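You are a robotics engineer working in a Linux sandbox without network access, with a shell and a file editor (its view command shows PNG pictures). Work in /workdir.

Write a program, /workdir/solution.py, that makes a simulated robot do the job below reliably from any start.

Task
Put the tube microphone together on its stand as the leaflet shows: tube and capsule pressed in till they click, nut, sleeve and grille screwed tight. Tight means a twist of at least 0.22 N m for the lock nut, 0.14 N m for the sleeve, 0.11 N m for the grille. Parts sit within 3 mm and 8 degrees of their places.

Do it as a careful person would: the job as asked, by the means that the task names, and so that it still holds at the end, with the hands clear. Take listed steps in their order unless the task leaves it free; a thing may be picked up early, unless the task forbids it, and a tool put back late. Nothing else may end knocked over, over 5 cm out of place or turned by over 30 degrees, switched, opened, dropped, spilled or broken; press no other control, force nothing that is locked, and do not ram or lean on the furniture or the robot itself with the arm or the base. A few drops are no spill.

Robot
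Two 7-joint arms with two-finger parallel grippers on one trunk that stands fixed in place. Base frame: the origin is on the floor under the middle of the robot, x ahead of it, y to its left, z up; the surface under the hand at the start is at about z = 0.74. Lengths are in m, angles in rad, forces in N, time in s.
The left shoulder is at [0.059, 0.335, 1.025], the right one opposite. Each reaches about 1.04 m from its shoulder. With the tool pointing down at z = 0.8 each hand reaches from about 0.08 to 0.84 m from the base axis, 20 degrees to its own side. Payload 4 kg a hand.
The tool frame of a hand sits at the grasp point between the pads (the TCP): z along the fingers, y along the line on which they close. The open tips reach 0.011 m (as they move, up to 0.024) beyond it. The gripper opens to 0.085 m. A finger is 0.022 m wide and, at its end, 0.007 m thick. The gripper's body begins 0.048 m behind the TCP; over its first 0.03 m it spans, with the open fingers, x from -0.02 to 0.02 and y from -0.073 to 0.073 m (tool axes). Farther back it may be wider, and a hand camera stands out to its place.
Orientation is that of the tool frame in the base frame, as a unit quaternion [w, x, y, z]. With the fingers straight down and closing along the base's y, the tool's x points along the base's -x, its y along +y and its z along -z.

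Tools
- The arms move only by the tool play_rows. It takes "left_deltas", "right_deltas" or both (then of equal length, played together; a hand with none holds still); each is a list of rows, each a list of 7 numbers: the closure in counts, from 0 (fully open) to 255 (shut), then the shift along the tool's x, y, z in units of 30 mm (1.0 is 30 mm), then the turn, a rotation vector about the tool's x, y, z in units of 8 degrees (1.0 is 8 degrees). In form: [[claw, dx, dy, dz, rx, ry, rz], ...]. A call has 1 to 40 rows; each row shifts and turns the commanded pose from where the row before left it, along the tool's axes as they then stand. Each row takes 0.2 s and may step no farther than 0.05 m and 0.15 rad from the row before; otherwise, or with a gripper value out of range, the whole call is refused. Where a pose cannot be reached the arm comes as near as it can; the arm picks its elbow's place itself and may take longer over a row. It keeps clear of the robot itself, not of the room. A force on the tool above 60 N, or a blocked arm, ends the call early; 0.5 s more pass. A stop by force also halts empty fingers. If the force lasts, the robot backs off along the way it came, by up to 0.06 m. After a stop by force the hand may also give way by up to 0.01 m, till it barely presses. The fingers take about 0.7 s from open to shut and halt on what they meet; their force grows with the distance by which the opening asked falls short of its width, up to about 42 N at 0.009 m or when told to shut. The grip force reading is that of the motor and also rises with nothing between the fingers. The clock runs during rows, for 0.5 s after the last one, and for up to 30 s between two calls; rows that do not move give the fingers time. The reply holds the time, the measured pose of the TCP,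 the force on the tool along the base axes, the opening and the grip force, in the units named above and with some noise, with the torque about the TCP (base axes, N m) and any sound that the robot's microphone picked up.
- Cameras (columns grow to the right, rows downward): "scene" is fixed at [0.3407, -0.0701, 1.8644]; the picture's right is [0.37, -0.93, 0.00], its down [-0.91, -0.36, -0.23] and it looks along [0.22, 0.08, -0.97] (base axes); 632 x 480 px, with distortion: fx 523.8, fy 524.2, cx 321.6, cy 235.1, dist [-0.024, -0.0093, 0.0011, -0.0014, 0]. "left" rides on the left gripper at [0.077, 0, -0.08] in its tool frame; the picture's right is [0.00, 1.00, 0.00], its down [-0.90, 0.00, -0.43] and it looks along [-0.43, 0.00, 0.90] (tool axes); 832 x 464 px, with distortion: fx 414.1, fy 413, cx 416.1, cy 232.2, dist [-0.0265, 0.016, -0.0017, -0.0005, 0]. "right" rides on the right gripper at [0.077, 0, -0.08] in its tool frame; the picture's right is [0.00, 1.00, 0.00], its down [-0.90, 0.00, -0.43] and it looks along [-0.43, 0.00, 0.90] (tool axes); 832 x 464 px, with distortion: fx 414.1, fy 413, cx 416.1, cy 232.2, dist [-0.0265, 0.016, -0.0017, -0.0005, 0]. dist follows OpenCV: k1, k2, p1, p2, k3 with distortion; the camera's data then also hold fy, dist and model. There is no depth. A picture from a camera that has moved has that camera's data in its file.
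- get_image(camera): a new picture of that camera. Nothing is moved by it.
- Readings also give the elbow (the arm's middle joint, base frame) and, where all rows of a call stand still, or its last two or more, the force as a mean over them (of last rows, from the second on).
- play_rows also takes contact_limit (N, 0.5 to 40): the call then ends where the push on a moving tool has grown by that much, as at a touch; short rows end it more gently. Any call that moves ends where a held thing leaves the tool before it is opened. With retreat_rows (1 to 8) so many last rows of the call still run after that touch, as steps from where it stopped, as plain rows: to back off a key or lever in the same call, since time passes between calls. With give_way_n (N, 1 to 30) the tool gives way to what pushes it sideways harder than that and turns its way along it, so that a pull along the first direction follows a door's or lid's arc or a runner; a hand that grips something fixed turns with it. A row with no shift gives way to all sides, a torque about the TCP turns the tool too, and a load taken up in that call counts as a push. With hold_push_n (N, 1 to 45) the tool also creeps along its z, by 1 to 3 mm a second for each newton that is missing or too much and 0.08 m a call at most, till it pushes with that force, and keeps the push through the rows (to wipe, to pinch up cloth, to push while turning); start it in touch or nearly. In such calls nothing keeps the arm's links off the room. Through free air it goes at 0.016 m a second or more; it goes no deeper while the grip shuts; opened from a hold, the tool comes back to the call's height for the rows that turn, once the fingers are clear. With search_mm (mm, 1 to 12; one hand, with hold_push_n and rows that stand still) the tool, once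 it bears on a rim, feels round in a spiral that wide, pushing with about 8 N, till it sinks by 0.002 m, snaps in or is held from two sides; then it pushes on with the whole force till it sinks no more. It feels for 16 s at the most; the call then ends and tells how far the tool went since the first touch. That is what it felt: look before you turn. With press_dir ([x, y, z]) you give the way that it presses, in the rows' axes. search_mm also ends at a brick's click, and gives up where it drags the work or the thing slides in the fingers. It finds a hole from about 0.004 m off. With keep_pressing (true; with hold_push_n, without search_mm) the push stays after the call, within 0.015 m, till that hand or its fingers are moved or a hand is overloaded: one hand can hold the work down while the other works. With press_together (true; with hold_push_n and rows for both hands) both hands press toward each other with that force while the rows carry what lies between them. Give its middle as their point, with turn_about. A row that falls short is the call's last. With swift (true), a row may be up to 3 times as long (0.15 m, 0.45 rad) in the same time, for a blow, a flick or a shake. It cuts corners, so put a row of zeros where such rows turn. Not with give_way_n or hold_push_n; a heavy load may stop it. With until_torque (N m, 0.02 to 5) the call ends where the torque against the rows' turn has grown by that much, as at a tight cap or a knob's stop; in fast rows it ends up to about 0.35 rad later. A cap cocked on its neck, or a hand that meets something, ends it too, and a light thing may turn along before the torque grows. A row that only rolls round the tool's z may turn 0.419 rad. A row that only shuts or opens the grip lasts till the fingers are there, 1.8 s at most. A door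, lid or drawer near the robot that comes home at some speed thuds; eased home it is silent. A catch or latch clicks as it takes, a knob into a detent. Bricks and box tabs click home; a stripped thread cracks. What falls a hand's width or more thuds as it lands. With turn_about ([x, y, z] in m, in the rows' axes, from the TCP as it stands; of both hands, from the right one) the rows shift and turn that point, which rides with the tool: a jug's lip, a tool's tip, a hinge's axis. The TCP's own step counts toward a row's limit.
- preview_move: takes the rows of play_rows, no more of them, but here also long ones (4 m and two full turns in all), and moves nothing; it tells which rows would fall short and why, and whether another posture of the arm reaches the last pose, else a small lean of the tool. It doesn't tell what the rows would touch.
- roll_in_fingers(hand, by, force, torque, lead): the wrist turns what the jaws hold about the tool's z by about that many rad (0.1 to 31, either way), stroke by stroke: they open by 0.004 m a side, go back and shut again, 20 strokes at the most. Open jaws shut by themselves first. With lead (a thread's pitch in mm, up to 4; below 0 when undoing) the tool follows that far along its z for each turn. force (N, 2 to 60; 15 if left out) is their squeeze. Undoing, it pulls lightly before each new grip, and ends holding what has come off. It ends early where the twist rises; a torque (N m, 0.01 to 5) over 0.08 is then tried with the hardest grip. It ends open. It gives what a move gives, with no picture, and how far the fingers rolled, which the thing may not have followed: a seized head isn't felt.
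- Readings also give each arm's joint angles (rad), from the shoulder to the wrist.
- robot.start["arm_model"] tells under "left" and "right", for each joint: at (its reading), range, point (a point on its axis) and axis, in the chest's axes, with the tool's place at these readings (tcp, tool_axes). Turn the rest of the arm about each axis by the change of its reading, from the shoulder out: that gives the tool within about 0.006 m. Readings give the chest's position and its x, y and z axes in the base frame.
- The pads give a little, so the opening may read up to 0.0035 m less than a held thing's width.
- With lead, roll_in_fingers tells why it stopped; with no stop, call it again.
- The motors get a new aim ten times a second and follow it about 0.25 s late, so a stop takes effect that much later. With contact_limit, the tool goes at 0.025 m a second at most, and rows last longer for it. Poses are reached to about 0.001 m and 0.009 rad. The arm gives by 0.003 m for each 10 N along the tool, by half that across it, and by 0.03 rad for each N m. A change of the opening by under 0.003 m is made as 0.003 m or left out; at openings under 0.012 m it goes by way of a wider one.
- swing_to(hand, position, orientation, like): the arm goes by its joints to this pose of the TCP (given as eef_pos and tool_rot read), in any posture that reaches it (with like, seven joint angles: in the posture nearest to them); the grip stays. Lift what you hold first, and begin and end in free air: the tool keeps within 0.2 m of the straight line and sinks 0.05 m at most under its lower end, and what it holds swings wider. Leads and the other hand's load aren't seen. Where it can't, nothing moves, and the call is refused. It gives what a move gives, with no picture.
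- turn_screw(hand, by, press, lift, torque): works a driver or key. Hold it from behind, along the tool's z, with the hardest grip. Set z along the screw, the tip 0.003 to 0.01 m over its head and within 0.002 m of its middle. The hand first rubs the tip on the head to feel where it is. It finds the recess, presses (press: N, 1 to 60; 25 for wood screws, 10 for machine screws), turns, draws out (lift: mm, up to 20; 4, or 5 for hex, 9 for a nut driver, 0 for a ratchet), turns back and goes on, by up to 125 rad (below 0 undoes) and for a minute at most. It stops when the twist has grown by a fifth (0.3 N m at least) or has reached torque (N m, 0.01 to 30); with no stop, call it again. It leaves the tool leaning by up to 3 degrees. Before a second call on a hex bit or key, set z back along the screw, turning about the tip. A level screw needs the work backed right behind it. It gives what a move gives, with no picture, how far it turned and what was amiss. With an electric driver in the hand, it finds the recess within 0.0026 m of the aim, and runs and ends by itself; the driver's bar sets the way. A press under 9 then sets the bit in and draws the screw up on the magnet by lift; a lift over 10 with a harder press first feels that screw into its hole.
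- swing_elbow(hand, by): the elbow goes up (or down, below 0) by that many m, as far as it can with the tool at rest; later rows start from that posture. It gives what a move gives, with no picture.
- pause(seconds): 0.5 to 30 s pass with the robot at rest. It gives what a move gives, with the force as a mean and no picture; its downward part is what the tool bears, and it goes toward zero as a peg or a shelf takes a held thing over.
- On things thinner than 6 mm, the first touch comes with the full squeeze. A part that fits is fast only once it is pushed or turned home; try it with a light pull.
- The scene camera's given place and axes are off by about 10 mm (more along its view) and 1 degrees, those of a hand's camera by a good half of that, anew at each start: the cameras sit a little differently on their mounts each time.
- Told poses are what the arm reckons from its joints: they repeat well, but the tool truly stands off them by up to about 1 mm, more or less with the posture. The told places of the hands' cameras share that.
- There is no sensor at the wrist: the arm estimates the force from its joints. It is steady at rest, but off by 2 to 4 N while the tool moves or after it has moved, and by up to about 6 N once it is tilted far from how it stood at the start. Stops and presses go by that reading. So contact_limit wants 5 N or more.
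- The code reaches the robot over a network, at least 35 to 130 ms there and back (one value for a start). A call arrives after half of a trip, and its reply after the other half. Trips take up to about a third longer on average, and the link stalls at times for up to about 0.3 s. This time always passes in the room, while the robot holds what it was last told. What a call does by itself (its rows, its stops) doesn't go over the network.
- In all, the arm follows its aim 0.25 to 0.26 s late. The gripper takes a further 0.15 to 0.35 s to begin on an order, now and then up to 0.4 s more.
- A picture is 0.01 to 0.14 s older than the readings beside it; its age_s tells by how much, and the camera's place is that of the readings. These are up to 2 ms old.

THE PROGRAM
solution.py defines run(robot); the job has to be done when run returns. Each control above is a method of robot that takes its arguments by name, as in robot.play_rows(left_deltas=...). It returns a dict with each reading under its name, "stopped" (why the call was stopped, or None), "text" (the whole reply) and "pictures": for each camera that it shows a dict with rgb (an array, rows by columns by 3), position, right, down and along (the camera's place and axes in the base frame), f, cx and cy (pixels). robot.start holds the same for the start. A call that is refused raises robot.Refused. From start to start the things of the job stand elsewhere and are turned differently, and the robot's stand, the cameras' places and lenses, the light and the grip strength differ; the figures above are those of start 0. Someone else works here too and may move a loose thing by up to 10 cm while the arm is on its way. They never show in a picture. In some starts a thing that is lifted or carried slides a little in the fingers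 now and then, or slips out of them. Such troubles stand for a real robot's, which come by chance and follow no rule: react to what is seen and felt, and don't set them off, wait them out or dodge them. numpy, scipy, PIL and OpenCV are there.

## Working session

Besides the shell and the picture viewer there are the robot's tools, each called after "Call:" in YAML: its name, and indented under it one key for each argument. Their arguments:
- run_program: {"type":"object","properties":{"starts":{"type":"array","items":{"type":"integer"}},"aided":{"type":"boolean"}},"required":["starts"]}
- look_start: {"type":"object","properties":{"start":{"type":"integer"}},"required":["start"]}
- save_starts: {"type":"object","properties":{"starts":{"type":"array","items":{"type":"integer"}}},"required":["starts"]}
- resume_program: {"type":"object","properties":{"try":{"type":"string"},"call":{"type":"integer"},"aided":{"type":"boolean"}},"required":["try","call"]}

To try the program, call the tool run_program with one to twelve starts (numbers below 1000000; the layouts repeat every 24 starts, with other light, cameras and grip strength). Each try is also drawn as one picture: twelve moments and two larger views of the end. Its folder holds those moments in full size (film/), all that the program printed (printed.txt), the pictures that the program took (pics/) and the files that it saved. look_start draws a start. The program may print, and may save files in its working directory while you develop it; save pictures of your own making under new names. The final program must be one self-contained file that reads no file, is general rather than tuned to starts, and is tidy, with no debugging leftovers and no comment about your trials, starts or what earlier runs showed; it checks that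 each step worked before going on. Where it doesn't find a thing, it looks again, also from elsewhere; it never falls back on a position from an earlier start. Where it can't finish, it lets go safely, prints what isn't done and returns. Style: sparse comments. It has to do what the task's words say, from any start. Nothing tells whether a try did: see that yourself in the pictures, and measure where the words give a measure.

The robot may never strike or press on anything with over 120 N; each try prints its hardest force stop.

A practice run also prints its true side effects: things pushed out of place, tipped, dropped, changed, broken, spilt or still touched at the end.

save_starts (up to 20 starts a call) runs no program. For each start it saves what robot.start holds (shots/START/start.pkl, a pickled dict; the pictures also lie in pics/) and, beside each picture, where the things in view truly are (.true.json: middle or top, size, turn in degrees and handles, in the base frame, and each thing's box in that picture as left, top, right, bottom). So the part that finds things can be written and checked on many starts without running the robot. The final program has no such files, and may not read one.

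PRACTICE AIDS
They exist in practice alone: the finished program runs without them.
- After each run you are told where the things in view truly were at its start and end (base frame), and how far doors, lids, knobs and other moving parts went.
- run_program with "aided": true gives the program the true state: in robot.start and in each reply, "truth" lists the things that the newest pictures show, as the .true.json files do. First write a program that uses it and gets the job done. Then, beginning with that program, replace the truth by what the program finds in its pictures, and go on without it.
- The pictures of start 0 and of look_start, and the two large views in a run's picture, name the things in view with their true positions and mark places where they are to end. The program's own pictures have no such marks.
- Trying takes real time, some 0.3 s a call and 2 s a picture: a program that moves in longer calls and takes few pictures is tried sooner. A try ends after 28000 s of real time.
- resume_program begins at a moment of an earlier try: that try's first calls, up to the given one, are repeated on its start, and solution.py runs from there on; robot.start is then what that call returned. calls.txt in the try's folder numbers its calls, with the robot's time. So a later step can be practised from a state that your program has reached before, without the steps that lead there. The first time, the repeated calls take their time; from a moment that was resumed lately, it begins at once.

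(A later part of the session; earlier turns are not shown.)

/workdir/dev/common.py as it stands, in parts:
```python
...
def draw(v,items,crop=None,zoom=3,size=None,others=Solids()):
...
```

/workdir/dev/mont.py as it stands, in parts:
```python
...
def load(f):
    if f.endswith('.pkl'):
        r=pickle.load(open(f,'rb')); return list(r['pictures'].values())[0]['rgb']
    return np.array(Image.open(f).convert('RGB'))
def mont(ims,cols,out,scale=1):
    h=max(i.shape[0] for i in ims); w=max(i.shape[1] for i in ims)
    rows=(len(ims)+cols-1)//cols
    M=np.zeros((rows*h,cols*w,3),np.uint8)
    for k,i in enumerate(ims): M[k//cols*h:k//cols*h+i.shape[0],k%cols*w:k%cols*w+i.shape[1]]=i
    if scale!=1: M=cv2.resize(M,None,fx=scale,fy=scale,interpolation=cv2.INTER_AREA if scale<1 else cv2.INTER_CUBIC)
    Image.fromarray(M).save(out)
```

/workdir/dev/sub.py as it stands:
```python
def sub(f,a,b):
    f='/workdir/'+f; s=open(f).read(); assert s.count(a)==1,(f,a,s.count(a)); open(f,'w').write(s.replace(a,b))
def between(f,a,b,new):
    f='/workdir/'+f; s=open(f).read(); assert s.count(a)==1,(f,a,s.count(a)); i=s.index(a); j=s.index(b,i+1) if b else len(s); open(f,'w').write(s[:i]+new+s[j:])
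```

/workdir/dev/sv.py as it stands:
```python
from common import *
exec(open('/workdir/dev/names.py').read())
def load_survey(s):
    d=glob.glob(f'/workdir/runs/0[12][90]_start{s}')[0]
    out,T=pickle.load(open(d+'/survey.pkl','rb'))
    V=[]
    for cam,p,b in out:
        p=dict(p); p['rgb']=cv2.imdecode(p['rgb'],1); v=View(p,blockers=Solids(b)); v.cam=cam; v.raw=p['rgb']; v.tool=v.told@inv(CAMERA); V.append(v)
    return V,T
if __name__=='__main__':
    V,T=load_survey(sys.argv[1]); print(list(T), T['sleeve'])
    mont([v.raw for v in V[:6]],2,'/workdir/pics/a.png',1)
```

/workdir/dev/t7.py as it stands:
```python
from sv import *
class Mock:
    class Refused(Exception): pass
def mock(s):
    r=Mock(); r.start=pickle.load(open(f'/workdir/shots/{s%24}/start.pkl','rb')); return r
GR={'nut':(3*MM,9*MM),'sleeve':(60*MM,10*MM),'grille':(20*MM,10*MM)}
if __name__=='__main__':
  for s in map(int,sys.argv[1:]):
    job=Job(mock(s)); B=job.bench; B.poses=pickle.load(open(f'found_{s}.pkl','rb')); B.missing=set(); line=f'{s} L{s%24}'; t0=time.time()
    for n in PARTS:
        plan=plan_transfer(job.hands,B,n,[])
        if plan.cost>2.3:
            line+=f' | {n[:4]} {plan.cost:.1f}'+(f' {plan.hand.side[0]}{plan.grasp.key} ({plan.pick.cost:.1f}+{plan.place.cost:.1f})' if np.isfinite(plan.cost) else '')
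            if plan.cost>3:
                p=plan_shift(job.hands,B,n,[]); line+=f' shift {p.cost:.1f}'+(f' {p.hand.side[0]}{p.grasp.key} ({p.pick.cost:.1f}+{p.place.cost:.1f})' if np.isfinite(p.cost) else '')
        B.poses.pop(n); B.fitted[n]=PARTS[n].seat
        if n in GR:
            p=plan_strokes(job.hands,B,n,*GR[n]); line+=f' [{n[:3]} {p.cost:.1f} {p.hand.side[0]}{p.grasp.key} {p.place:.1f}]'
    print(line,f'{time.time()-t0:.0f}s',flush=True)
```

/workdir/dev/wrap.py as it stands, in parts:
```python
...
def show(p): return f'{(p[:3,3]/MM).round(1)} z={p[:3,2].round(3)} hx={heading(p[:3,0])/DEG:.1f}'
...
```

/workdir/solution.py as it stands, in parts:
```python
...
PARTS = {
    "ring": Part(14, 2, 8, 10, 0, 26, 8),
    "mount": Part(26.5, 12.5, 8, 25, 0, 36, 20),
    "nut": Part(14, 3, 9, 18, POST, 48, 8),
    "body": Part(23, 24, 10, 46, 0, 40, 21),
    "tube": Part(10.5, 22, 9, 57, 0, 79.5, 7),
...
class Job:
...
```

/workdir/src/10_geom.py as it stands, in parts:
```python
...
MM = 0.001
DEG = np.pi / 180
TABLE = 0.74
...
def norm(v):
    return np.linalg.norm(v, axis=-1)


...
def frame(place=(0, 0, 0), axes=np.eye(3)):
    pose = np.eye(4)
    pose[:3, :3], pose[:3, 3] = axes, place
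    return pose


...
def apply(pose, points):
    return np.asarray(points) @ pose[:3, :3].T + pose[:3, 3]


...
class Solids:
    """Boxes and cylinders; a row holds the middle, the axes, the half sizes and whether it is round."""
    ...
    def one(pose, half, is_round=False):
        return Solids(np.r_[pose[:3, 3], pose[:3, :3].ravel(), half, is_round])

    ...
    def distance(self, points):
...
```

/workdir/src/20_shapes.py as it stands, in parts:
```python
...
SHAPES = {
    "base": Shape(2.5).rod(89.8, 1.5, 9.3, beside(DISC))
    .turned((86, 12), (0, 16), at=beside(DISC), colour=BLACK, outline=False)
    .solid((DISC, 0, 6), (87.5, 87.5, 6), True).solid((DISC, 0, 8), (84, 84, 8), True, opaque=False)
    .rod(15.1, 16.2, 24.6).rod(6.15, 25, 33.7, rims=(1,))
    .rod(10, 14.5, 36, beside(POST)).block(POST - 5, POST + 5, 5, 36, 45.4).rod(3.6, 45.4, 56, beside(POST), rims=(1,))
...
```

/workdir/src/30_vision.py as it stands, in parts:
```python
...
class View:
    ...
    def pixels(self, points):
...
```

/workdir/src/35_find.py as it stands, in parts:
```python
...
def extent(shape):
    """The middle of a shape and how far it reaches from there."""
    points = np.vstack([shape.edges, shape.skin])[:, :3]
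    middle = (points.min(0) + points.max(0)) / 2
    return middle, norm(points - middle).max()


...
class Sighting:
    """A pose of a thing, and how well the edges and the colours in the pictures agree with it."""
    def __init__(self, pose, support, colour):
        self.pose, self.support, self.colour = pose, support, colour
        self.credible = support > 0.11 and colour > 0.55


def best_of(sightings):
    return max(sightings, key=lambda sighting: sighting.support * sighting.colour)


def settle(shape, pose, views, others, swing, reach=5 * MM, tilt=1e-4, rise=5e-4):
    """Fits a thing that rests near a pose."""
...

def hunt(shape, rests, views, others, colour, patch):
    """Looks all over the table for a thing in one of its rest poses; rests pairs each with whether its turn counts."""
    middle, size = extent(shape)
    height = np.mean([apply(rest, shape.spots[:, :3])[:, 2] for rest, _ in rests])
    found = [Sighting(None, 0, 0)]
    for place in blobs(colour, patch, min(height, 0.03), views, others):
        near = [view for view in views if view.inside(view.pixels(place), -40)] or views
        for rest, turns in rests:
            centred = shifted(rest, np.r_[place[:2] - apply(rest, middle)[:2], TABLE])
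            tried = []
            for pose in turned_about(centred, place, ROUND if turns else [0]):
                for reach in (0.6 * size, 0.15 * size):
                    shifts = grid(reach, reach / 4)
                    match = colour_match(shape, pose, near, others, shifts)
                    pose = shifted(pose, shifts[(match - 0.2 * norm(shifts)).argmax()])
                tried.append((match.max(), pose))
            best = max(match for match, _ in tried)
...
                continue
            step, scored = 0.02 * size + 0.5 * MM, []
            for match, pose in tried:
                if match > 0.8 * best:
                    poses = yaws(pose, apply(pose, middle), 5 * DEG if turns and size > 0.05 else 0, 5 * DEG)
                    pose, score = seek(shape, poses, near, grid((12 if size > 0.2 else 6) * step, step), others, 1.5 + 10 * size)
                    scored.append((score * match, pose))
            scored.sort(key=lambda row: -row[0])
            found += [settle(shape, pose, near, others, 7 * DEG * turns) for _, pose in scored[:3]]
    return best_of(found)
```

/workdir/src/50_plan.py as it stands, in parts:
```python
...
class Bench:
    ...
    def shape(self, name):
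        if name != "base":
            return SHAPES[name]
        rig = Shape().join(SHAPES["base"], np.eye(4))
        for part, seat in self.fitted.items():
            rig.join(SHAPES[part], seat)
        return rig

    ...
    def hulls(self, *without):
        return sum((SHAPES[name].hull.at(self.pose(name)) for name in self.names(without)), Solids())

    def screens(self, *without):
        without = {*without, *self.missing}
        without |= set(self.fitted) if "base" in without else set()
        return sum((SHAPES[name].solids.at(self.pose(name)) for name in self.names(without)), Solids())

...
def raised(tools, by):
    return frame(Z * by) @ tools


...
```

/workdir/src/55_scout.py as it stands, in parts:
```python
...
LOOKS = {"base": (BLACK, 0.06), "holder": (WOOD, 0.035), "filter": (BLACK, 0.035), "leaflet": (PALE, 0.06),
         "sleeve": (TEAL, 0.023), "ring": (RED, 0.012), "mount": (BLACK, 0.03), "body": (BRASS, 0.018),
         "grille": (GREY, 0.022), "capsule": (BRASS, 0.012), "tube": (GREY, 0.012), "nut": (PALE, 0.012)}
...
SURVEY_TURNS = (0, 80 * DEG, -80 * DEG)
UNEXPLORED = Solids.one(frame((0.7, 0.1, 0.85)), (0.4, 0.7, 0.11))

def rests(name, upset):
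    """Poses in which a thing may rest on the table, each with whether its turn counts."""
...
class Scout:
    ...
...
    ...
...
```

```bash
    # ------------------------------------------------------------ taking pictures

    def glance(self, hand, doubt=False):
        """A picture; it also tells how the part in the fingers sits now."""
        view = hand.picture()
        if hand.cargo:
            hand.held = self.fit_held(hand, view, doubt)
            view.blockers += SHAPES[hand.cargo].solids.at(view.tool @ hand.held)
        return view

    def fit_held(self, hand, view, doubt):
        """The held part's pose in the tool frame: it may have slid between the pads, and perhaps tipped."""
        name, screens = hand.cargo, self.bench.screens()
        pivot = view.tool @ frame(Z * (fingertip(hand.width) - PARTS[name].bite / 2))
        shifts, twist = grid(8 * MM, 0.8 * MM, view.tool[:3, [0, 2]].T), 0.02 if name in KEYED else 0.004
        fits = []
        for tips, loose in (([0], 0.02 if name == "filter" else 0.002), ([-20, -16, -12, -8, -4, 4, 8, 12, 16, 20], 0.03)):
            poses = [pivot @ spin(Y, tip * DEG) @ inv(pivot) @ view.tool @ hand.held for tip in tips]
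            pose = seek(SHAPES[name], poses, [view], shifts, screens, most=400)[0]
            fits.append(refine(SHAPES[name], pose, [view], (0.002, 2e-4, 0.002, twist, loose, twist), pivot, screens))
        (plain, support), (tipped, better) = fits
        clearly = apart(plain, tipped)[1] > 4 * DEG and better > 1.25 * support + 0.01
        return inv(view.tool) @ (tipped if clearly or doubt and better > 1.1 * support else plain)

    def views_of(self, hand, point, distance, tilts, without=()):
        """A view of a point for each of the tilts, from as different sides as may be."""
        moves, views = rate_looks(hand, self.bench, point, distance, (0, 15, 30, 45), without), []
        for tilt in tilts if moves else ():
            def cost(move):
                along = (move.tool @ CAMERA)[:3, 2]
                alike = [2 * dot(along, view.pose[:3, 2]) - 1.5 * apart(move.tool, view.tool)[1] for view in views]
                return move.cost + 4 * abs(np.arccos(-along[2] * 0.9999) - tilt * DEG) + max(alike, default=0)
            move = min(moves, key=cost)
            self.go(hand, move.tool, move.posture)
            views.append(self.glance(hand))
        return views

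    def survey(self, hand, yaw):
        views = []
        for x, y in STATIONS[hand.side]:
            tool = frame((x, y, TABLE + 0.3), turn(Z * yaw) @ DOWN)
            cost, postures = hand.rate(tool[None, None], self.bench.hulls() + ROOM)
            if np.isfinite(cost[0]):
                self.go(hand, tool, postures[0])
                views.append(self.glance(hand))
        return views

    # ------------------------------------------------------------ finding things

    def explore(self):
        """Finds the base, learns from it how the cameras sit, and finds everything else."""
        views = {hand: [] for hand in self.hands}
        for yaw in SURVEY_TURNS:
            for hand in self.hands:
                views[hand] += self.survey(hand, yaw)
            if "base" in self.bench.missing:
                self.first_sight(views)
            if "base" not in self.bench.missing:
                self.review(sum(views.values(), []), yaw != 0)
            if not self.bench.missing:
                break
        if "base" in self.bench.missing:
            raise Trouble("the stand base was not found")
        self.unexplored = Solids()
        for hand in self.hands[::-1]:
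            self.calibrate(hand)

    def first_sight(self, views):
        for hand, own in views.items():
            hand.table = np.median([view.table_colour() for view in own], 0)
            for view in own:
                view.table = hand.table
        colour, patch = LOOKS["base"]
        for place in blobs(colour, patch, 0.012, sum(views.values(), []), Solids(), 3):
            fits = {hand: calibrate(own, frame((*place[:2], TABLE))) for hand, own in views.items()}
            _, base, support = max(fits.values(), key=lambda fit: fit[2])
            if support > 0.2:
                self.bench.poses["base"] = base
                self.bench.missing.discard("base")
                for hand, own in views.items():
                    hand.mount = fits[hand][0]
                    for view in own:
                        view.mount = hand.mount
                return

    def calibrate(self, hand):
        for _ in range(3):
            middle = apply(self.bench.poses["base"], (DISC * MM, 0, 0.02))
            views = self.views_of(hand, middle, 0.23, (15, 15, 40), ("base",))
            if not views:
                return
            mount, base, support = calibrate(views, self.bench.poses["base"])
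            if support > 0.2:
                hand.mount, self.bench.poses["base"] = mount, base
                return
            self.find("base", middle)

    def review(self, views, upset=True):
        """Notes which things the views show to be gone, and looks in them for all that are missing."""
        bench = self.bench
        bench.missing |= {name for name, pose in bench.poses.items()
                          if name != "base" and absent(SHAPES[name], pose, views, bench.screens(name))}
        for name in LOOKS:
            if name in bench.missing:
                sighting = self.hunt(name, views, upset)
                if sighting.credible:
                    bench.poses[name] = sighting.pose
                    bench.missing.discard(name)

    def hunt(self, name, views, upset):
        shape, screens = self.bench.shape(name), self.bench.screens(name)
        if name == "filter" and "holder" in self.bench.poses:
            sighting = settle(shape, raised(self.bench.poses["holder"], 0.004), views, screens, 0, 2 * MM, 0.01)
            if sighting.credible:
                return sighting
        return hunt(shape, rests(name, upset), views, screens, *LOOKS[name])

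    def find(self, name, near):
        """Looks for a thing that is not where it was: first about there, then everywhere."""
        self.bench.missing.add(name)
        near = np.r_[near[:2], TABLE]
        self.review(self.views_of(self.nearest_hand(near), near, 0.36, (15, 15)) or self.survey(self.hands[0], 0))
        for yaw in SURVEY_TURNS:
            if name in self.bench.missing:
                self.review(sum((self.survey(hand, yaw) for hand in self.hands), []))
        if name in self.bench.missing:
            raise Trouble(f"the {name} was not found")

    def spot(self, name, view, reach, anywhere=False):
        """Fits a loose thing about where it is thought to be; tells whether it is there."""
        shape, pose, screens = self.bench.shape(name), self.bench.poses[name], self.bench.screens(name)
        perched = name in PARTS and stands(pose) and pose[2, 2] > 0 and pose[2, 3] > TABLE + 0.01
        swing = 7 * DEG if name not in PARTS or name in KEYED or not stands(pose) else 0
        slack = (0.04, 0.002) if perched else (0.02 if name == "filter" else 1e-4, 5e-4)
        sightings = [settle(shape, pose, [view], screens, swing, reach, *slack)]
        if anywhere and not stands(pose):
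            turned = turned_about(sightings[0].pose, apply(sightings[0].pose, PARTS[name].middle), [np.pi])[0]
            sightings.append(settle(shape, turned, [view], screens, swing, reach))
        if anywhere and not perched and name != "filter":
            sightings.append(self.hunt(name, [view], False))
            sightings[-1].support *= 0.85
        sighting = best_of(sightings)
        if sighting.credible:
            self.bench.poses[name] = sighting.pose
        return sighting.credible

    def sight_base(self, views, name):
        """Fits the base, and the part on which another is to sit; tells whether the newest view shows the base there."""
        bench = self.bench
        shape, screens, pose = bench.shape("base"), bench.screens("base"), bench.poses["base"]
        if len(views) == 1:
            pose = settle(shape, pose, views, screens, 2 * DEG, 6 * MM).pose
        pose = refine(shape, pose, views, (1e-3, 1e-3, 3e-4, 1e-4, 1e-4, 0.005), None, screens)[0]
        if refine(shape, pose, views[-1:], np.zeros(6), None, screens, (2,))[1] < (0.12 if len(views) == 1 else 0.07):
            return False
        bench.poses["base"], below = pose, BEARERS.get(name)
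        if below:
            spread = (3e-4, 3e-4, 1e-5, 1e-5, 1e-5, 0.005)
            bench.fitted[below] = inv(pose) @ refine(SHAPES[below], bench.pose(below), views, spread, None, bench.screens(below))[0]
        return True

    def sight_seated(self, name, views, askew):
        """Fits a part on or over its seat."""
        part, shape, screens = PARTS[name], SHAPES[name], self.bench.screens(name)
        seat = self.bench.seat(name)
        poses, shifts = [seat], np.arange(-3 * MM, min(part.sinks, 0.03) + 6 * MM, 0.7 * MM)[:, None] * Z
        if askew:
            poses += [seat @ spin(np.array([np.cos(way), np.sin(way), 0]), tip * DEG) for way in ROUND[::3] for tip in (8, 16)]
            shifts = (shifts[::2, None] + grid(6 * MM, 1.5 * MM)).reshape(-1, 3)
        pose = seek(shape, poses, views, shifts, screens, most=300)[0]
        spread = (1e-3, 1e-3, 3e-3, 0.03, 0.03, 0.03) if askew else (4e-4, 4e-4, 3e-3, 0.005, 0.005, 0.02)
        pose, support = refine(shape, pose, views, spread, None, screens)
        return Sighting(pose, support, colour_match(shape, pose, views, screens)[0])
E
cat > /workdir/src/60_job.py <<'E'


# ---------------------------------------------------------------- the job

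class Thread:
    """Where a screwed part is gripped (mm), its turns, the push that keeps what is below from spinning, and the twist."""

    def __init__(self, low, bite, turns, push, twist):
        self.low, self.bite, self.turns, self.push, self.twist = low * MM, bite * MM, turns, push, twist


THREADS = {"nut": Thread(3, 9, 6, 8, 0.29), "sleeve": Thread(60, 10, 3, 20, 0.19), "grille": Thread(20, 10, 3, 18, 0.16)}
PLUGS = ("tube", "capsule")
WIDE = ("body", "sleeve", "grille")
SQUEEZE = 12 * MM
STEPS = {"ring": "rubber ring on the spigot", "mount": "shock mount on the post", "nut": "lock nut screwed tight",
         "body": "body in the cup", "tube": "tube pressed in", "sleeve": "sleeve screwed tight",
         "capsule": "capsule pressed in", "grille": "grille screwed tight", "filter": "pop filter in its socket"}


def orbit(local, angle):
    """The step that turns the tool about the z axis of the frame in which its pose is given."""
    change = inv(local) @ spin(Z, angle) @ local
    return np.r_[change[:3, 3], turn_of(change[:3, :3])]


class Job(Scout):
    def __init__(self, robot):
        super().__init__(robot)
        self.done, self.shunned, self.last_place = [], [], np.array([0.6, 0, TABLE])

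    def assemble(self):
        self.explore()
        for name in PARTS:
            self.shunned = []
            for _ in range(9):
                try:
                    if self.work_on(name):
                        break
                except Trouble as trouble:
                    print(f"{name}: {trouble}; trying again")
                    self.recover()
            else:
                raise Trouble(f"the {name} could not be fitted")
            self.done.append(name)

    def work_on(self, name):
        """Takes the next step with a part; tells whether that finished it."""
        bench = self.bench
        for lost in ("base", name):
            if lost in bench.missing:
                self.find(lost, bench.poses[lost][:3, 3] if lost in bench.poses else self.last_place)
        if name in bench.fitted:
            self.inspect(self.nearest_hand(bench.seat(name)[:3, 3]), name, PARTS[name].proud, [])
        else:
            plan = self.approach(name)
            self.pick(name, plan)
            if not plan.place:
                self.put_down(plan.hand)
                return False
            self.place(plan.hand)
        if name in THREADS:
            self.screw(name)
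        if name in PLUGS and not self.clicked():
            self.push_home(name)
        return True

    def recover(self):
        """Gets the hands free, with whatever they still hold put down."""
        for hand in self.hands:
            if hand.side in self.parked:
                continue
            if hand.cargo and not hand.holds(hand.grasp.width):
                self.lose(hand)
            if hand.cargo:
                hand.slide(raised(hand.pose, 0.03 + PARTS[hand.cargo].sinks * self.over_seat(hand)), contact_limit=15)
                try:
                    self.put_down(hand)
                except Trouble:
                    self.lose(hand) if hand.cargo and not hand.holds(hand.grasp.width) else None
            else:
                hand.grip(max(hand.asked, hand.width + 0.012 * hand.holds(hand.width)))
                hand.slide(backed(hand.pose, 0.05), contact_limit=15)

    def over_seat(self, hand):
        place = apply(inv(self.bench.seat(hand.cargo)) @ hand.pose, hand.held[:3, 3])
        return norm(place[:2]) < 0.012 and place[2] < PARTS[hand.cargo].sinks + 0.015

    def lose(self, hand):
        """The part has left the fingers: it may be on its seat, or anywhere."""
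        if self.over_seat(hand):
            self.bench.fitted[hand.cargo] = inv(self.bench.poses["base"]) @ self.bench.seat(hand.cargo)
        else:
            self.bench.missing.add(hand.cargo)
        self.last_place = hand.pose[:3, 3]
        hand.let_go(hand.grasp.width + 0.008)

    # ------------------------------------------------------------ picking up

    def choose(self, name):
        plan = plan_transfer(self.hands, self.bench, name, self.shunned)
        if plan.cost > 3.5:
            shift = plan_shift(self.hands, self.bench, name, self.shunned)
            plan = shift if shift.cost + 1.5 < plan.cost else plan
        if not np.isfinite(plan.cost):
            self.bench.missing.add(name)
            raise Trouble("no way to grip it")
        return plan

    def approach(self, name):
        """Plans how to take a part, and plans again from a close look until the plan stands."""
        bench = self.bench
        for looks in range(4):
            plan = self.choose(name)
            hand, stand_off = plan.hand, backed(plan.pick.tool, STAND_OFF)
            hand.grip(plan.pick.opening)
            off, askew = apart(hand.pose, stand_off)
            if looks and off < 0.02 and askew < 0.2:
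                break
            self.go(hand, stand_off, plan.pick.posture)
            if looks == 3:
                break
            view = hand.picture()
            if not self.spot(name, view, 8 * MM, anywhere=True):
                bench.missing.add(name)
                raise Trouble("it is not where it was")
            middle = apply(bench.poses[name], PARTS[name].middle)
            for other, pose in list(bench.poses.items()):
                if other != name and other != "base" and SHAPES[other].hull.at(pose).distance(middle[None])[0] < 0.07:
                    self.spot(other, view, 3 * MM)
        return plan

    def pick(self, name, plan):
        hand, poses, width = plan.hand, self.bench.poses, plan.grasp.width
        grasp = Grasp(inv(level(poses[name])) @ plan.pick.tool, width, 0, plan.grasp.key)
        hand.move(backed(plan.pick.tool, STAND_OFF / 2))
        if not self.spot(name, hand.picture(), 3 * MM):
            self.bench.missing.add(name)
            raise Trouble("it is not where it was")
        tool = level(poses[name]) @ grasp.tool
        self.shunned.append((hand.side, grasp.key))
        if hand.slide(tool, step=0.01, contact_limit=8):
            raise Trouble("the hand touched something on its way")
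        hand.move(tool, within=0.8 * MM)
        hand.grip(width - (3 * MM if name == "ring" or grasp.key[0] == "ends" else SQUEEZE))
        if not hand.holds(width):
            hand.grip(plan.pick.opening)
            raise Trouble("the fingers did not shut on it")
        self.shunned.pop()
        hand.take(name, grasp, level(poses.pop(name)))
        if hand.slide(raised(hand.pose, 0.05), step=0.008, contact_limit=30):
            raise Trouble(f"it could not be lifted: {hand.reading['stopped']}")

    def put_down(self, hand):
        name = hand.cargo
        move = rate_lays(hand, self.bench, name, hand.grasp, hand.pose[:3, 3])
        if not np.isfinite(move.cost):
            raise Trouble("no place to put it down")
        self.go(hand, raised(move.tool, 0.05), move.posture)
        self.glance(hand)
        rest = move.tool @ inv(hand.grasp.tool)
        drop = apply(hand.pose @ hand.held, PARTS[name].middle)[2] - apply(rest, PARTS[name].middle)[2]
        self.lower(hand, raised(hand.pose, 0.003 - drop))
        self.bench.poses[name] = rest
        hand.let_go(move.opening)
        hand.move(backed(hand.pose, 0.05), within=5 * MM)

    # ------------------------------------------------------------ setting a part on its seat

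    def place(self, hand):
        name, part = hand.cargo, PARTS[hand.cargo]
        for attempt in range(5):
            move = cheapest(rate_places(hand, self.bench, name, hand.grasp, [self.bench.seat(name)],
                                        KEYED.get(name, ROUND), part.sinks + RISE))
            if not np.isfinite(move.cost):
                raise Trouble("the hand cannot bring it to its seat")
            tool = self.line_up(hand, move, attempt > 0)
            if tool is None:
                hand.move(raised(hand.pose, 0.04), within=5 * MM)
                self.find("base", self.bench.poses["base"][:3, 3])
            elif self.feel_in(hand, tool, attempt):
                break
            else:
                hand.move(raised(tool, part.sinks + RISE), within=5 * MM)
        else:
            self.shunned.append((hand.side, hand.grasp.key))
            raise Trouble("it does not go onto its seat")
        if name in PLUGS and not self.clicked():
            self.press(hand, 25)
        self.bench.fitted[name] = inv(self.bench.poses["base"]) @ self.bench.seat(name)
        hand.let_go(move.opening)
        hand.move(backed(hand.pose, 0.05), within=5 * MM)
        self.inspect(hand, name, part.proud, [hand.picture()])

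    def line_up(self, hand, move, doubt):
        """Brings the held part just over its seat; gives the tool's pose with it seated, or None if the base is gone."""
        name, part, views = hand.cargo, PARTS[hand.cargo], []
        hover, obstacles = raised(move.tool, part.sinks + RISE), self.obstacles(hand)
        asides = np.array([hover @ frame((0, side * y, -back)) for y, back in ((0.09, 0.08), (0.06, 0.04)) for side in (1, -1)])
        cost, postures = hand.rate(np.stack([asides, (asides + hover) / 2, np.broadcast_to(hover, asides.shape)], 1), obstacles)
        cost += np.where(hand.gap(np.nan_to_num(postures), obstacles) > 0.02, (0, 0, 1, 1), np.inf)
        if np.isfinite(cost.min()):
            self.go(hand, asides[cost.argmin()], postures[cost.argmin()])
            views.append(self.glance(hand))
            if not self.sight_base(views, name):
                return None
        hover = raised(self.seating(hand, move.tool), part.sinks + RISE)
        self.go(hand, hover, move.posture)
        for height in (part.sinks + 0.012, part.sinks + 0.003):
            views.append(self.glance(hand, doubt))
            if not self.sight_base(views, name):
                return None
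            tool = self.seating(hand, move.tool)
            hand.move(raised(tool, height), step=0.012, within=0.8 * MM)
        return tool

    def seating(self, hand, near):
        """The tool pose, near a given one, at which the held part is on its seat."""
        seat = self.bench.seat(hand.cargo)
        angle = heading((inv(seat) @ near @ hand.held)[:3, 0])
        angle = min(KEYED.get(hand.cargo, [angle]), key=lambda option: abs(wrapped(option - angle)))
        return seat @ spin(Z, angle) @ inv(hand.held)

    def lower(self, hand, tool, limit=6):
        """Down until the held part bears on something; gives how far above the pose the tool then is."""
        hand.slide(raised(tool, -0.006), step=0.0015, contact_limit=limit)
        return hand.pose[2, 3] - tool[2, 3]

    def feel_in(self, hand, tool, attempt):
        """Lowers the held part and feels for its seat; tells whether it went in."""
        name, part = hand.cargo, PARTS[hand.cargo]
        hand.sounds = ""

        def proud():
            return hand.pose[2, 3] - tool[2, 3] > part.proud and hand.holds(hand.grasp.width)

        self.lower(hand, tool)
        if proud():
            self.glance(hand)
            tool = raised(tool, self.seating(hand, tool)[2, 3] - tool[2, 3])
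        if proud():
            self.lower(hand, tool, 9)
        if proud() and name not in WIDE:
            hand.play([np.zeros(6)] * 3, hold_push_n=9, press_dir=(-hand.pose[2, :3]).tolist(), search_mm=4)
        for way in ROUND[2 * (attempt % 2)::4] if name in WIDE and attempt else ():
            if proud():
                aside = shifted(tool, np.array([np.cos(way), np.sin(way), 0]) * (2.5 if attempt < 3 else 4.5) * MM)
                height = hand.pose[2, 3] - tool[2, 3] + 0.004
                hand.move(raised(hand.pose, 0.004))
                hand.move(raised(aside, height), within=0.8 * MM)
                self.lower(hand, aside)
        return not proud()

    def inspect(self, hand, name, proud, views):
        """Makes sure by sight that a part is on its seat, no higher than so much."""
        bench = self.bench
        for askew in (False, False, True):
            if not views or not askew and views[-1] is None:
                views = self.views_of(hand, apply(bench.seat(name), PARTS[name].middle), 0.2, (45, 45), (name,))
                if not views or not self.sight_base(views[:1], None):
                    bench.missing.add("base")
                    raise Trouble("the base is not where it was")
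            sighting = self.sight_seated(name, views, askew)
            off = inv(bench.seat(name)) @ sighting.pose
            if sighting.credible and norm(off[:2, 3]) < 3 * MM and off[2, 3] < proud and off[2, 2] > np.cos(5 * DEG):
                place = off[:3, 3] * ((1, 1, 0) if name in ("mount", "body") else (0, 0, name in THREADS))
                seat = bench.seat(name) @ frame(place) @ spin(Z, heading(off[:3, 0]) * (name == "mount"))
                bench.fitted[name] = inv(bench.poses["base"]) @ seat
                return
            views = views if len(views) > 1 else []
        del bench.fitted[name]
        self.last_place = bench.seat(name)[:3, 3]
        if sighting.credible:
            bench.poses[name] = sighting.pose
        else:
            bench.missing.add(name)
        raise Trouble("it is not on its seat")

    # ------------------------------------------------------------ pressing and screwing

    def clicked(self):
        return any(sound in hand.sounds for hand in self.hands for sound in ("snap", "click"))

    def press(self, hand, force, step=0.001):
        hand.slide(raised(hand.pose, -force / 1200), step=step, contact_limit=force)

    def push_home(self, name):
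        plan = plan_push(self.hands, self.bench, name)
        if not np.isfinite(plan.cost):
            raise Trouble("no hand can push on it")
        hand = plan.hand
        local = inv(self.bench.seat(name)) @ plan.pick.tool
        self.go(hand, raised(plan.pick.tool, 0.05), plan.pick.posture)
        self.sight_base([hand.picture()], name)
        hand.grip(0)
        tool = self.bench.seat(name) @ local
        hand.move(raised(tool, 0.008), within=0.8 * MM)
        self.lower(hand, tool)
        for force, step in ((30, 0.001), (40, 0.001), (40, 0.0025)):
            if not self.clicked():
                self.press(hand, force, step)
        hand.move(raised(tool, 0.05), within=5 * MM)
        hand.grip(0.05)
        self.inspect(hand, name, 1.5 * MM, [hand.picture()])
        if not self.clicked():
            print(f"the {name} is pressed fully home, but no click was heard")

    def screw(self, name):
        thread = THREADS[name]
        plan = plan_strokes(self.hands, self.bench, name, thread.low, thread.bite)
        if not np.isfinite(plan.cost):
            raise Trouble("no hand can turn it")
        hand = plan.hand
        self.go(hand, backed(plan.pick.tool, 0.05), plan.pick.posture)
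        hand.grip(plan.pick.opening)
        if not self.sight_base([hand.picture()], None):
            self.bench.missing.add("base")
            raise Trouble("the base is not where it was")
        start = self.bench.seat(name) @ plan.grasp.tool
        if hand.slide(start, step=0.01, contact_limit=8):
            raise Trouble("the hand touched something on its way")
        for extra in (0, 4, 8):
            left = (thread.turns + 0.25) * 2 * np.pi / (1 + (extra > 0))
            while left > 0.3:
                angle, stalled = self.stroke(plan, start, left, 0.15 if name == "nut" else 0.3, 0.6 * thread.push + 1, 0.16)
                left = 0 if stalled else left - angle
            stalls = 0
            for _ in range(5):
                angle, stalled = self.stroke(plan, start, np.pi, 0.05, thread.push + extra, thread.twist)
                stalls = stalls + 1 if stalled and (angle < 0.5 or not stalls) else int(stalled)
                if stalls == 2:
                    hand.move(backed(start, 0.05), within=5 * MM)
                    return self.inspect(hand, name, 1.5 * MM, [hand.picture()])
        raise Trouble("it does not get tight")

    def stroke(self, plan, start, most, speed, push, twist):
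        """Grips, turns while pushing down, lets go and turns back. Gives the angle, and whether the twist ended it."""
        hand, local, width = plan.hand, plan.grasp.tool, plan.grasp.width
        fastest = 0.14 if plan.grasp.key else 0.4
        speed = min(speed, fastest)
        count = max(round(min(most, plan.place, 31 / (1 / speed + 1 / fastest)) / speed - 0.4), 1)
        angle = count * speed

        def back(by):
            rows = int(by / fastest) + 1
            return [orbit(local, by / rows)] * rows

        hand.move(start, within=0.8 * MM)
        forth, still = [np.zeros(6)] * 6 + [orbit(local, -speed)] * count, [np.zeros(6)]
        widths = [width - SQUEEZE] * len(forth) + [plan.pick.opening] * (1 + len(back(angle)))
        stopped = hand.play(forth + still + back(angle), widths, hold_push_n=push, press_dir=(-start[2, :3]).tolist(),
                            until_torque=twist)["stopped"]
        if not stopped:
            return angle, False
        stalled = hand.holds(width) and "torque" in stopped
        turned = (0.5 - heading((local @ inv(start) @ hand.pose @ inv(local))[:3, 0])) % (2 * np.pi) - 0.5
        hand.grip(plan.pick.opening)
        if turned > 0.2:
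            hand.play(back(turned))
        return (turned, True) if stalled else (angle, False)

    def finish(self):
        """Leaves the hands empty and clear."""
        for step in (self.recover, *(lambda hand=hand: self.park(hand) for hand in self.hands)):
            try:
                step()
            except Trouble as trouble:
                print(trouble)


def run(robot):
    job = Job(robot)
    try:
        job.assemble()
    except (Trouble, robot.Refused) as trouble:
        print(f"Stopped: {trouble}")
    job.finish()
    left = [step for name, step in STEPS.items() if name not in job.done]
    print("Not done: " + "; ".join(left) if left else "The microphone is assembled.")
E
cat > /workdir/dev/t11.py <<'E'
from t7 import *
R=pickle.load(open('sv_truth.pkl','rb'))
for s in map(int,sys.argv[1:]):
    V,T=load_survey(s); V=V[:6]; mounts,poses=R[s]; job=Job(mock(s)); B=job.bench; t0=time.time()
    views={h:[v for v in V if v.cam==h.side] for h in job.hands}
    job.first_sight(views); line=f'{s} {time.time()-t0:.0f}s base {apart(B.poses["base"],poses["base"])[0]/MM:.1f} '+' '.join(f'{apart(h.mount,mounts[h.side])[0]/MM:.1f}' for h in job.hands)
    log={}; h0=job.hunt
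    job.hunt=lambda n,v,u: log.setdefault(n,h0(n,v,u))
    job.review(V,False)
    for n,g in log.items():
        if g.pose is None: line+=f' | {n} NONE'; continue
        p=g.pose; m=extent(SHAPES[n])[0]
        d=norm(apply(p,m)-apply(poses[n],m))/MM if n in poses else 0; ax=2 if n in('sleeve','grille','capsule','tube','ring','nut','body') else 0; a=np.degrees(np.arccos(np.clip(p[:3,ax]@poses[n][:3,ax],-1,1))) if n in poses else 0
        if d>4 or a>6 or g.support<0.2 or g.colour<0.7: line+=f' | {n[:4]} {g.support:.2f} {g.colour:.2f}'+(f' **{d:.0f}mm {a:.0f}d' if d>4 or a>6 else '')
    print(line,B.missing,f'{time.time()-t0:.0f}s',flush=True)
E
cd /workdir/dev; export OMP_NUM_THREADS=1 OPENBLAS_NUM_THREADS=1; (python3 t11.py $(seq 100 111) > /tmp/a.txt 2>&1 &) ; python3 t11.py $(seq 112 123) > /tmp/b.txt 2>&1; sleep 15; cat /tmp/a.txt /tmp/b.txt
```

```text
100 3s base 1.8 0.6 0.0 | filt 0.52 0.61 | leaf 0.57 0.87 **5mm 0d | tube 0.15 0.87 set() 28s
101 4s base 0.6 0.0 0.0 | tube 0.19 0.84 set() 27s
102 4s base 2.3 0.0 0.0 | filt 0.08 0.57 **269mm 90d | leaf 0.63 0.94 **4mm 0d | caps 0.24 0.55 {'filter'} 37s
103 4s base 0.8 0.0 0.0 | tube 0.14 0.96 set() 29s
104 3s base 4.1 0.3 0.5 | caps 0.24 0.76 **1mm 6d | tube 0.19 0.89 set() 31s
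105 3s base 1.3 0.0 0.0 | tube 0.17 0.91 set() 27s
106 4s base 1.2 0.0 0.0 set() 27s
107 4s base 2.0 0.0 0.0 | filt 0.55 0.65 | tube 0.15 0.87 set() 28s
108 4s base 1.5 0.0 0.0 | filt 0.54 0.70 | leaf 0.56 0.93 **5mm 0d | slee 0.29 0.85 **4mm 180d | tube 0.17 0.90 set() 29s
109 4s base 2.6 0.0 0.0 | filt 0.58 0.69 | leaf 0.53 0.95 **4mm 0d | nut 0.25 0.66 set() 28s
110 4s base 2.7 0.0 0.0 | filt 0.48 0.66 | tube 0.16 0.89 set() 29s
111 3s base 0.5 0.0 0.0 set() 24s
112 3s base 1.2 0.0 0.0 | leaf 0.60 0.90 **5mm 0d | tube 0.14 0.93 **2mm 179d set() 26s
113 3s base 1.6 0.0 0.0 | leaf 0.36 0.94 **4mm 1d | tube 0.24 0.78 **400mm 171d set() 29s
114 3s base 0.9 0.0 0.0 | filt 0.62 0.69 set() 26s
115 4s base 2.3 0.0 0.0 | leaf 0.51 0.88 **5mm 0d set() 29s
116 3s base 0.7 0.0 0.0 | leaf 0.69 0.89 **4mm 0d set() 27s
117 3s base 1.4 0.0 0.0 | leaf 0.52 0.92 **5mm 0d set() 28s
118 3s base 0.7 0.0 0.0 | leaf 0.51 0.94 **5mm 0d | gril 0.37 0.90 **469mm 45d set() 27s
119 4s base 1.5 0.0 0.0 | tube 0.41 0.68 **527mm 139d set() 27s
120 4s base 4.0 0.0 0.0 | filt 0.40 0.69 **5mm 1d | leaf 0.57 0.90 **5mm 0d | caps 0.19 0.81 | tube 0.17 0.89 **555mm 71d set() 28s
121 4s base 0.4 0.0 0.0 | leaf 0.48 0.88 **4mm 1d | tube 0.17 0.90 set() 28s
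122 3s base 0.7 0.0 0.0 | tube 0.18 0.90 set() 28s
123 4s base 0.9 0.0 0.0 | leaf 0.60 0.89 **5mm 0d set() 28s
```

```bash
cd /workdir/dev; cat > t12.py <<'E'
from t7 import *
R=pickle.load(open('sv_truth.pkl','rb')); ims=[]
for s,n in ((113,'tube'),(118,'grille'),(119,'tube'),(120,'tube'),(102,'filter')):
    V,T=load_survey(s); V=V[:6]; mounts,poses=R[s]; job=Job(mock(s)); B=job.bench
    job.first_sight({h:[v for v in V if v.cam==h.side] for h in job.hands}); job.review(V,False)
    F=pickle.load(open(f'found_{s}.pkl','rb'))
    print(s,n,show(B.poses[n]) if n in B.poses else None,'| truth',show(poses[n]),'| earlier',show(F[n]))
    for p in (B.poses.get(n,poses[n]),poses[n]):
        c=apply(p,extent(SHAPES[n])[0]); v=min(V,key=lambda v:norm(v.pixels(c)-v.centre))
        ims.append(draw(v,[(SHAPES[n],p)],crop=(*(v.pixels(c)-90),180,180),size=240))
    if n=='filter':
        for v in V:
            g=settle(SHAPES[n],raised(B.poses['holder'],.004),[v],B.screens(n),0,2*MM,.01); print(round(g.support,2),round(g.colour,2),end='; ')
mont(ims,4,'/workdir/pics/a.png',1)
E
python3 t12.py
```

```text
113 tube [1017.76  291.6   750.5 ] z=[-0.999  0.045 -0.   ] hx=132.8 | truth [613.66 101.02 750.  ] z=[0.995 0.105 0.   ] hx=6.0 | earlier [613.19 100.05 751.34] z=[ 0.994  0.105 -0.   ] hx=-174.1
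118 grille [992.49 305.61 763.04] z=[-1.     0.014 -0.   ] hx=-179.3 | truth [533.86 194.15 763.  ] z=[-0.719 -0.695  0.   ] hx=-136.0 | earlier [533.92 193.64 762.78] z=[-0.714 -0.7   -0.   ] hx=46.0
119 tube [975.96 294.94 750.49] z=[-1.     0.009 -0.   ] hx=-176.7 | truth [ 574.17 -110.32  750.  ] z=[0.766 0.643 0.   ] hx=40.0 | earlier [ 574.57 -110.28  749.87] z=[0.767 0.641 0.   ] hx=40.8
120 tube [696.59 384.64 750.33] z=[ 0.572 -0.82  -0.   ] hx=-55.2 | truth [ 492.6  -163.86  750.  ] z=[0.961 0.276 0.   ] hx=16.0 | earlier [ 492.63 -163.84  750.35] z=[0.962 0.273 0.   ] hx=17.8
102 filter None | truth [ 657. -140.  744.] z=[0. 0. 1.] hx=36.0 | earlier [ 656.65 -139.17  744.25] z=[-0. -0.  1.] hx=36.0
0.0 0.25; 0.0 0.25; 0.62 0.62; 0.0 0.25; 0.68 0.56; 0.66 0.18; 
```

View /workdir/pics/a.png

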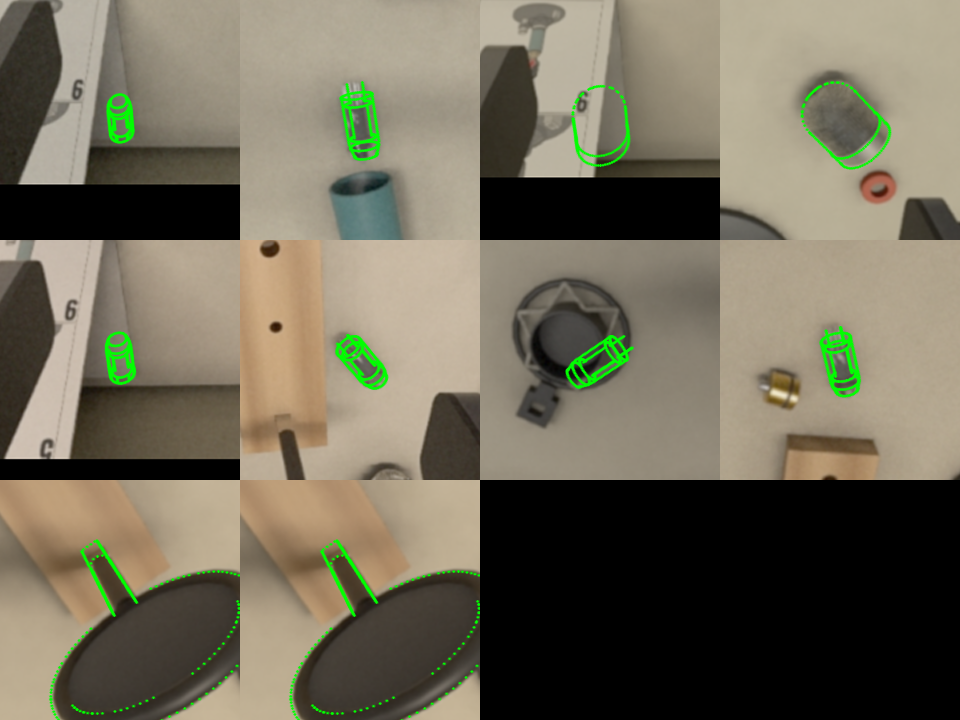

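```bash
cd /workdir/dev && python3 - <<'E'
from sub import *
sub('src/35_find.py','support > 0.11 and colour > 0.55','support > 0.11 and support * colour > 0.08')
sub('src/35_find.py','def hunt(shape, rests, views, others, colour, patch):','def hunt(shape, rests, views, others, hulls, colour, patch):')
sub('src/35_find.py','''    return best_of(found)
''','''    core = (shape.spots[:, :3] + middle) / 2
    return best_of([Sighting(None, 0, 0)] + [s for s in found if hulls.distance(apply(s.pose, core)).min() > 0])
''')
sub('src/35_find.py','    found = [Sighting(None, 0, 0)]\n','    found = []\n')
sub('src/35_find.py','if best < max(0.3, 0.7 * max(sighting.colour for sighting in found)):','if best < max([0.3] + [0.7 * sighting.colour for sighting in found]):')
between('src/35_find.py','            found += [settle(',None,'''            sightings = [settle(shape, pose, near, others, 7 * DEG * turns) for _, pose in scored[:3]]
            found += [sighting for sighting in sightings if hulls.distance(apply(sighting.pose, core)).min() > 0]
    return best_of(found)
''')
sub('src/35_find.py','    found = []\n','    found, core = [Sighting(None, 0, 0)], (shape.spots[::5, :3] + middle) / 2\n')
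sub('src/35_find.py','if best < max([0.3] + [0.7 * sighting.colour for sighting in found]):','if best < max(0.3, 0.7 * best_of(found).colour):')
sub('src/55_scout.py','''        return hunt(shape, rests(name, upset), views, screens, *LOOKS[name])''','''        hulls = self.bench.hulls(name, *self.bench.missing, *self.bench.fitted) + FAR_EDGE if name in PARTS else Solids()
        return hunt(shape, rests(name, upset), views, screens, hulls, *LOOKS[name])''')
sub('src/55_scout.py','''UNEXPLORED = ''','''FAR_EDGE = Solids.one(frame((1.2, 0, TABLE)), (0.255, 1, 0.2))
UNEXPLORED = ''')
E
export OMP_NUM_THREADS=1 OPENBLAS_NUM_THREADS=1; (python3 t11.py $(seq 100 111) > /tmp/a.txt 2>&1 &) ; python3 t11.py $(seq 112 123) > /tmp/b.txt 2>&1; sleep 15; cat /tmp/a.txt /tmp/b.txt | sed 's/| leaf[^|]*0d//' | grep '\*\*\|{\|NONE\|Error'
```

```text
104 3s base 4.1 0.3 0.5 | caps 0.24 0.76 **1mm 6d | tube 0.19 0.89 set() 27s
108 4s base 1.5 0.0 0.0 | filt 0.54 0.70  | slee 0.29 0.85 **4mm 180d | tube 0.17 0.90 set() 29s
112 3s base 1.2 0.0 0.0  | tube 0.14 0.93 **2mm 179d set() 24s
113 3s base 1.6 0.0 0.0 | leaf 0.36 0.94 **4mm 1d | tube 0.16 0.87 set() 27s
120 4s base 4.0 0.0 0.0 | filt 0.40 0.69 **5mm 1d  | caps 0.19 0.81 | tube 0.16 0.85 set() 28s
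121 4s base 0.4 0.0 0.0 | leaf 0.48 0.88 **4mm 1d | tube 0.17 0.90 set() 29s
```

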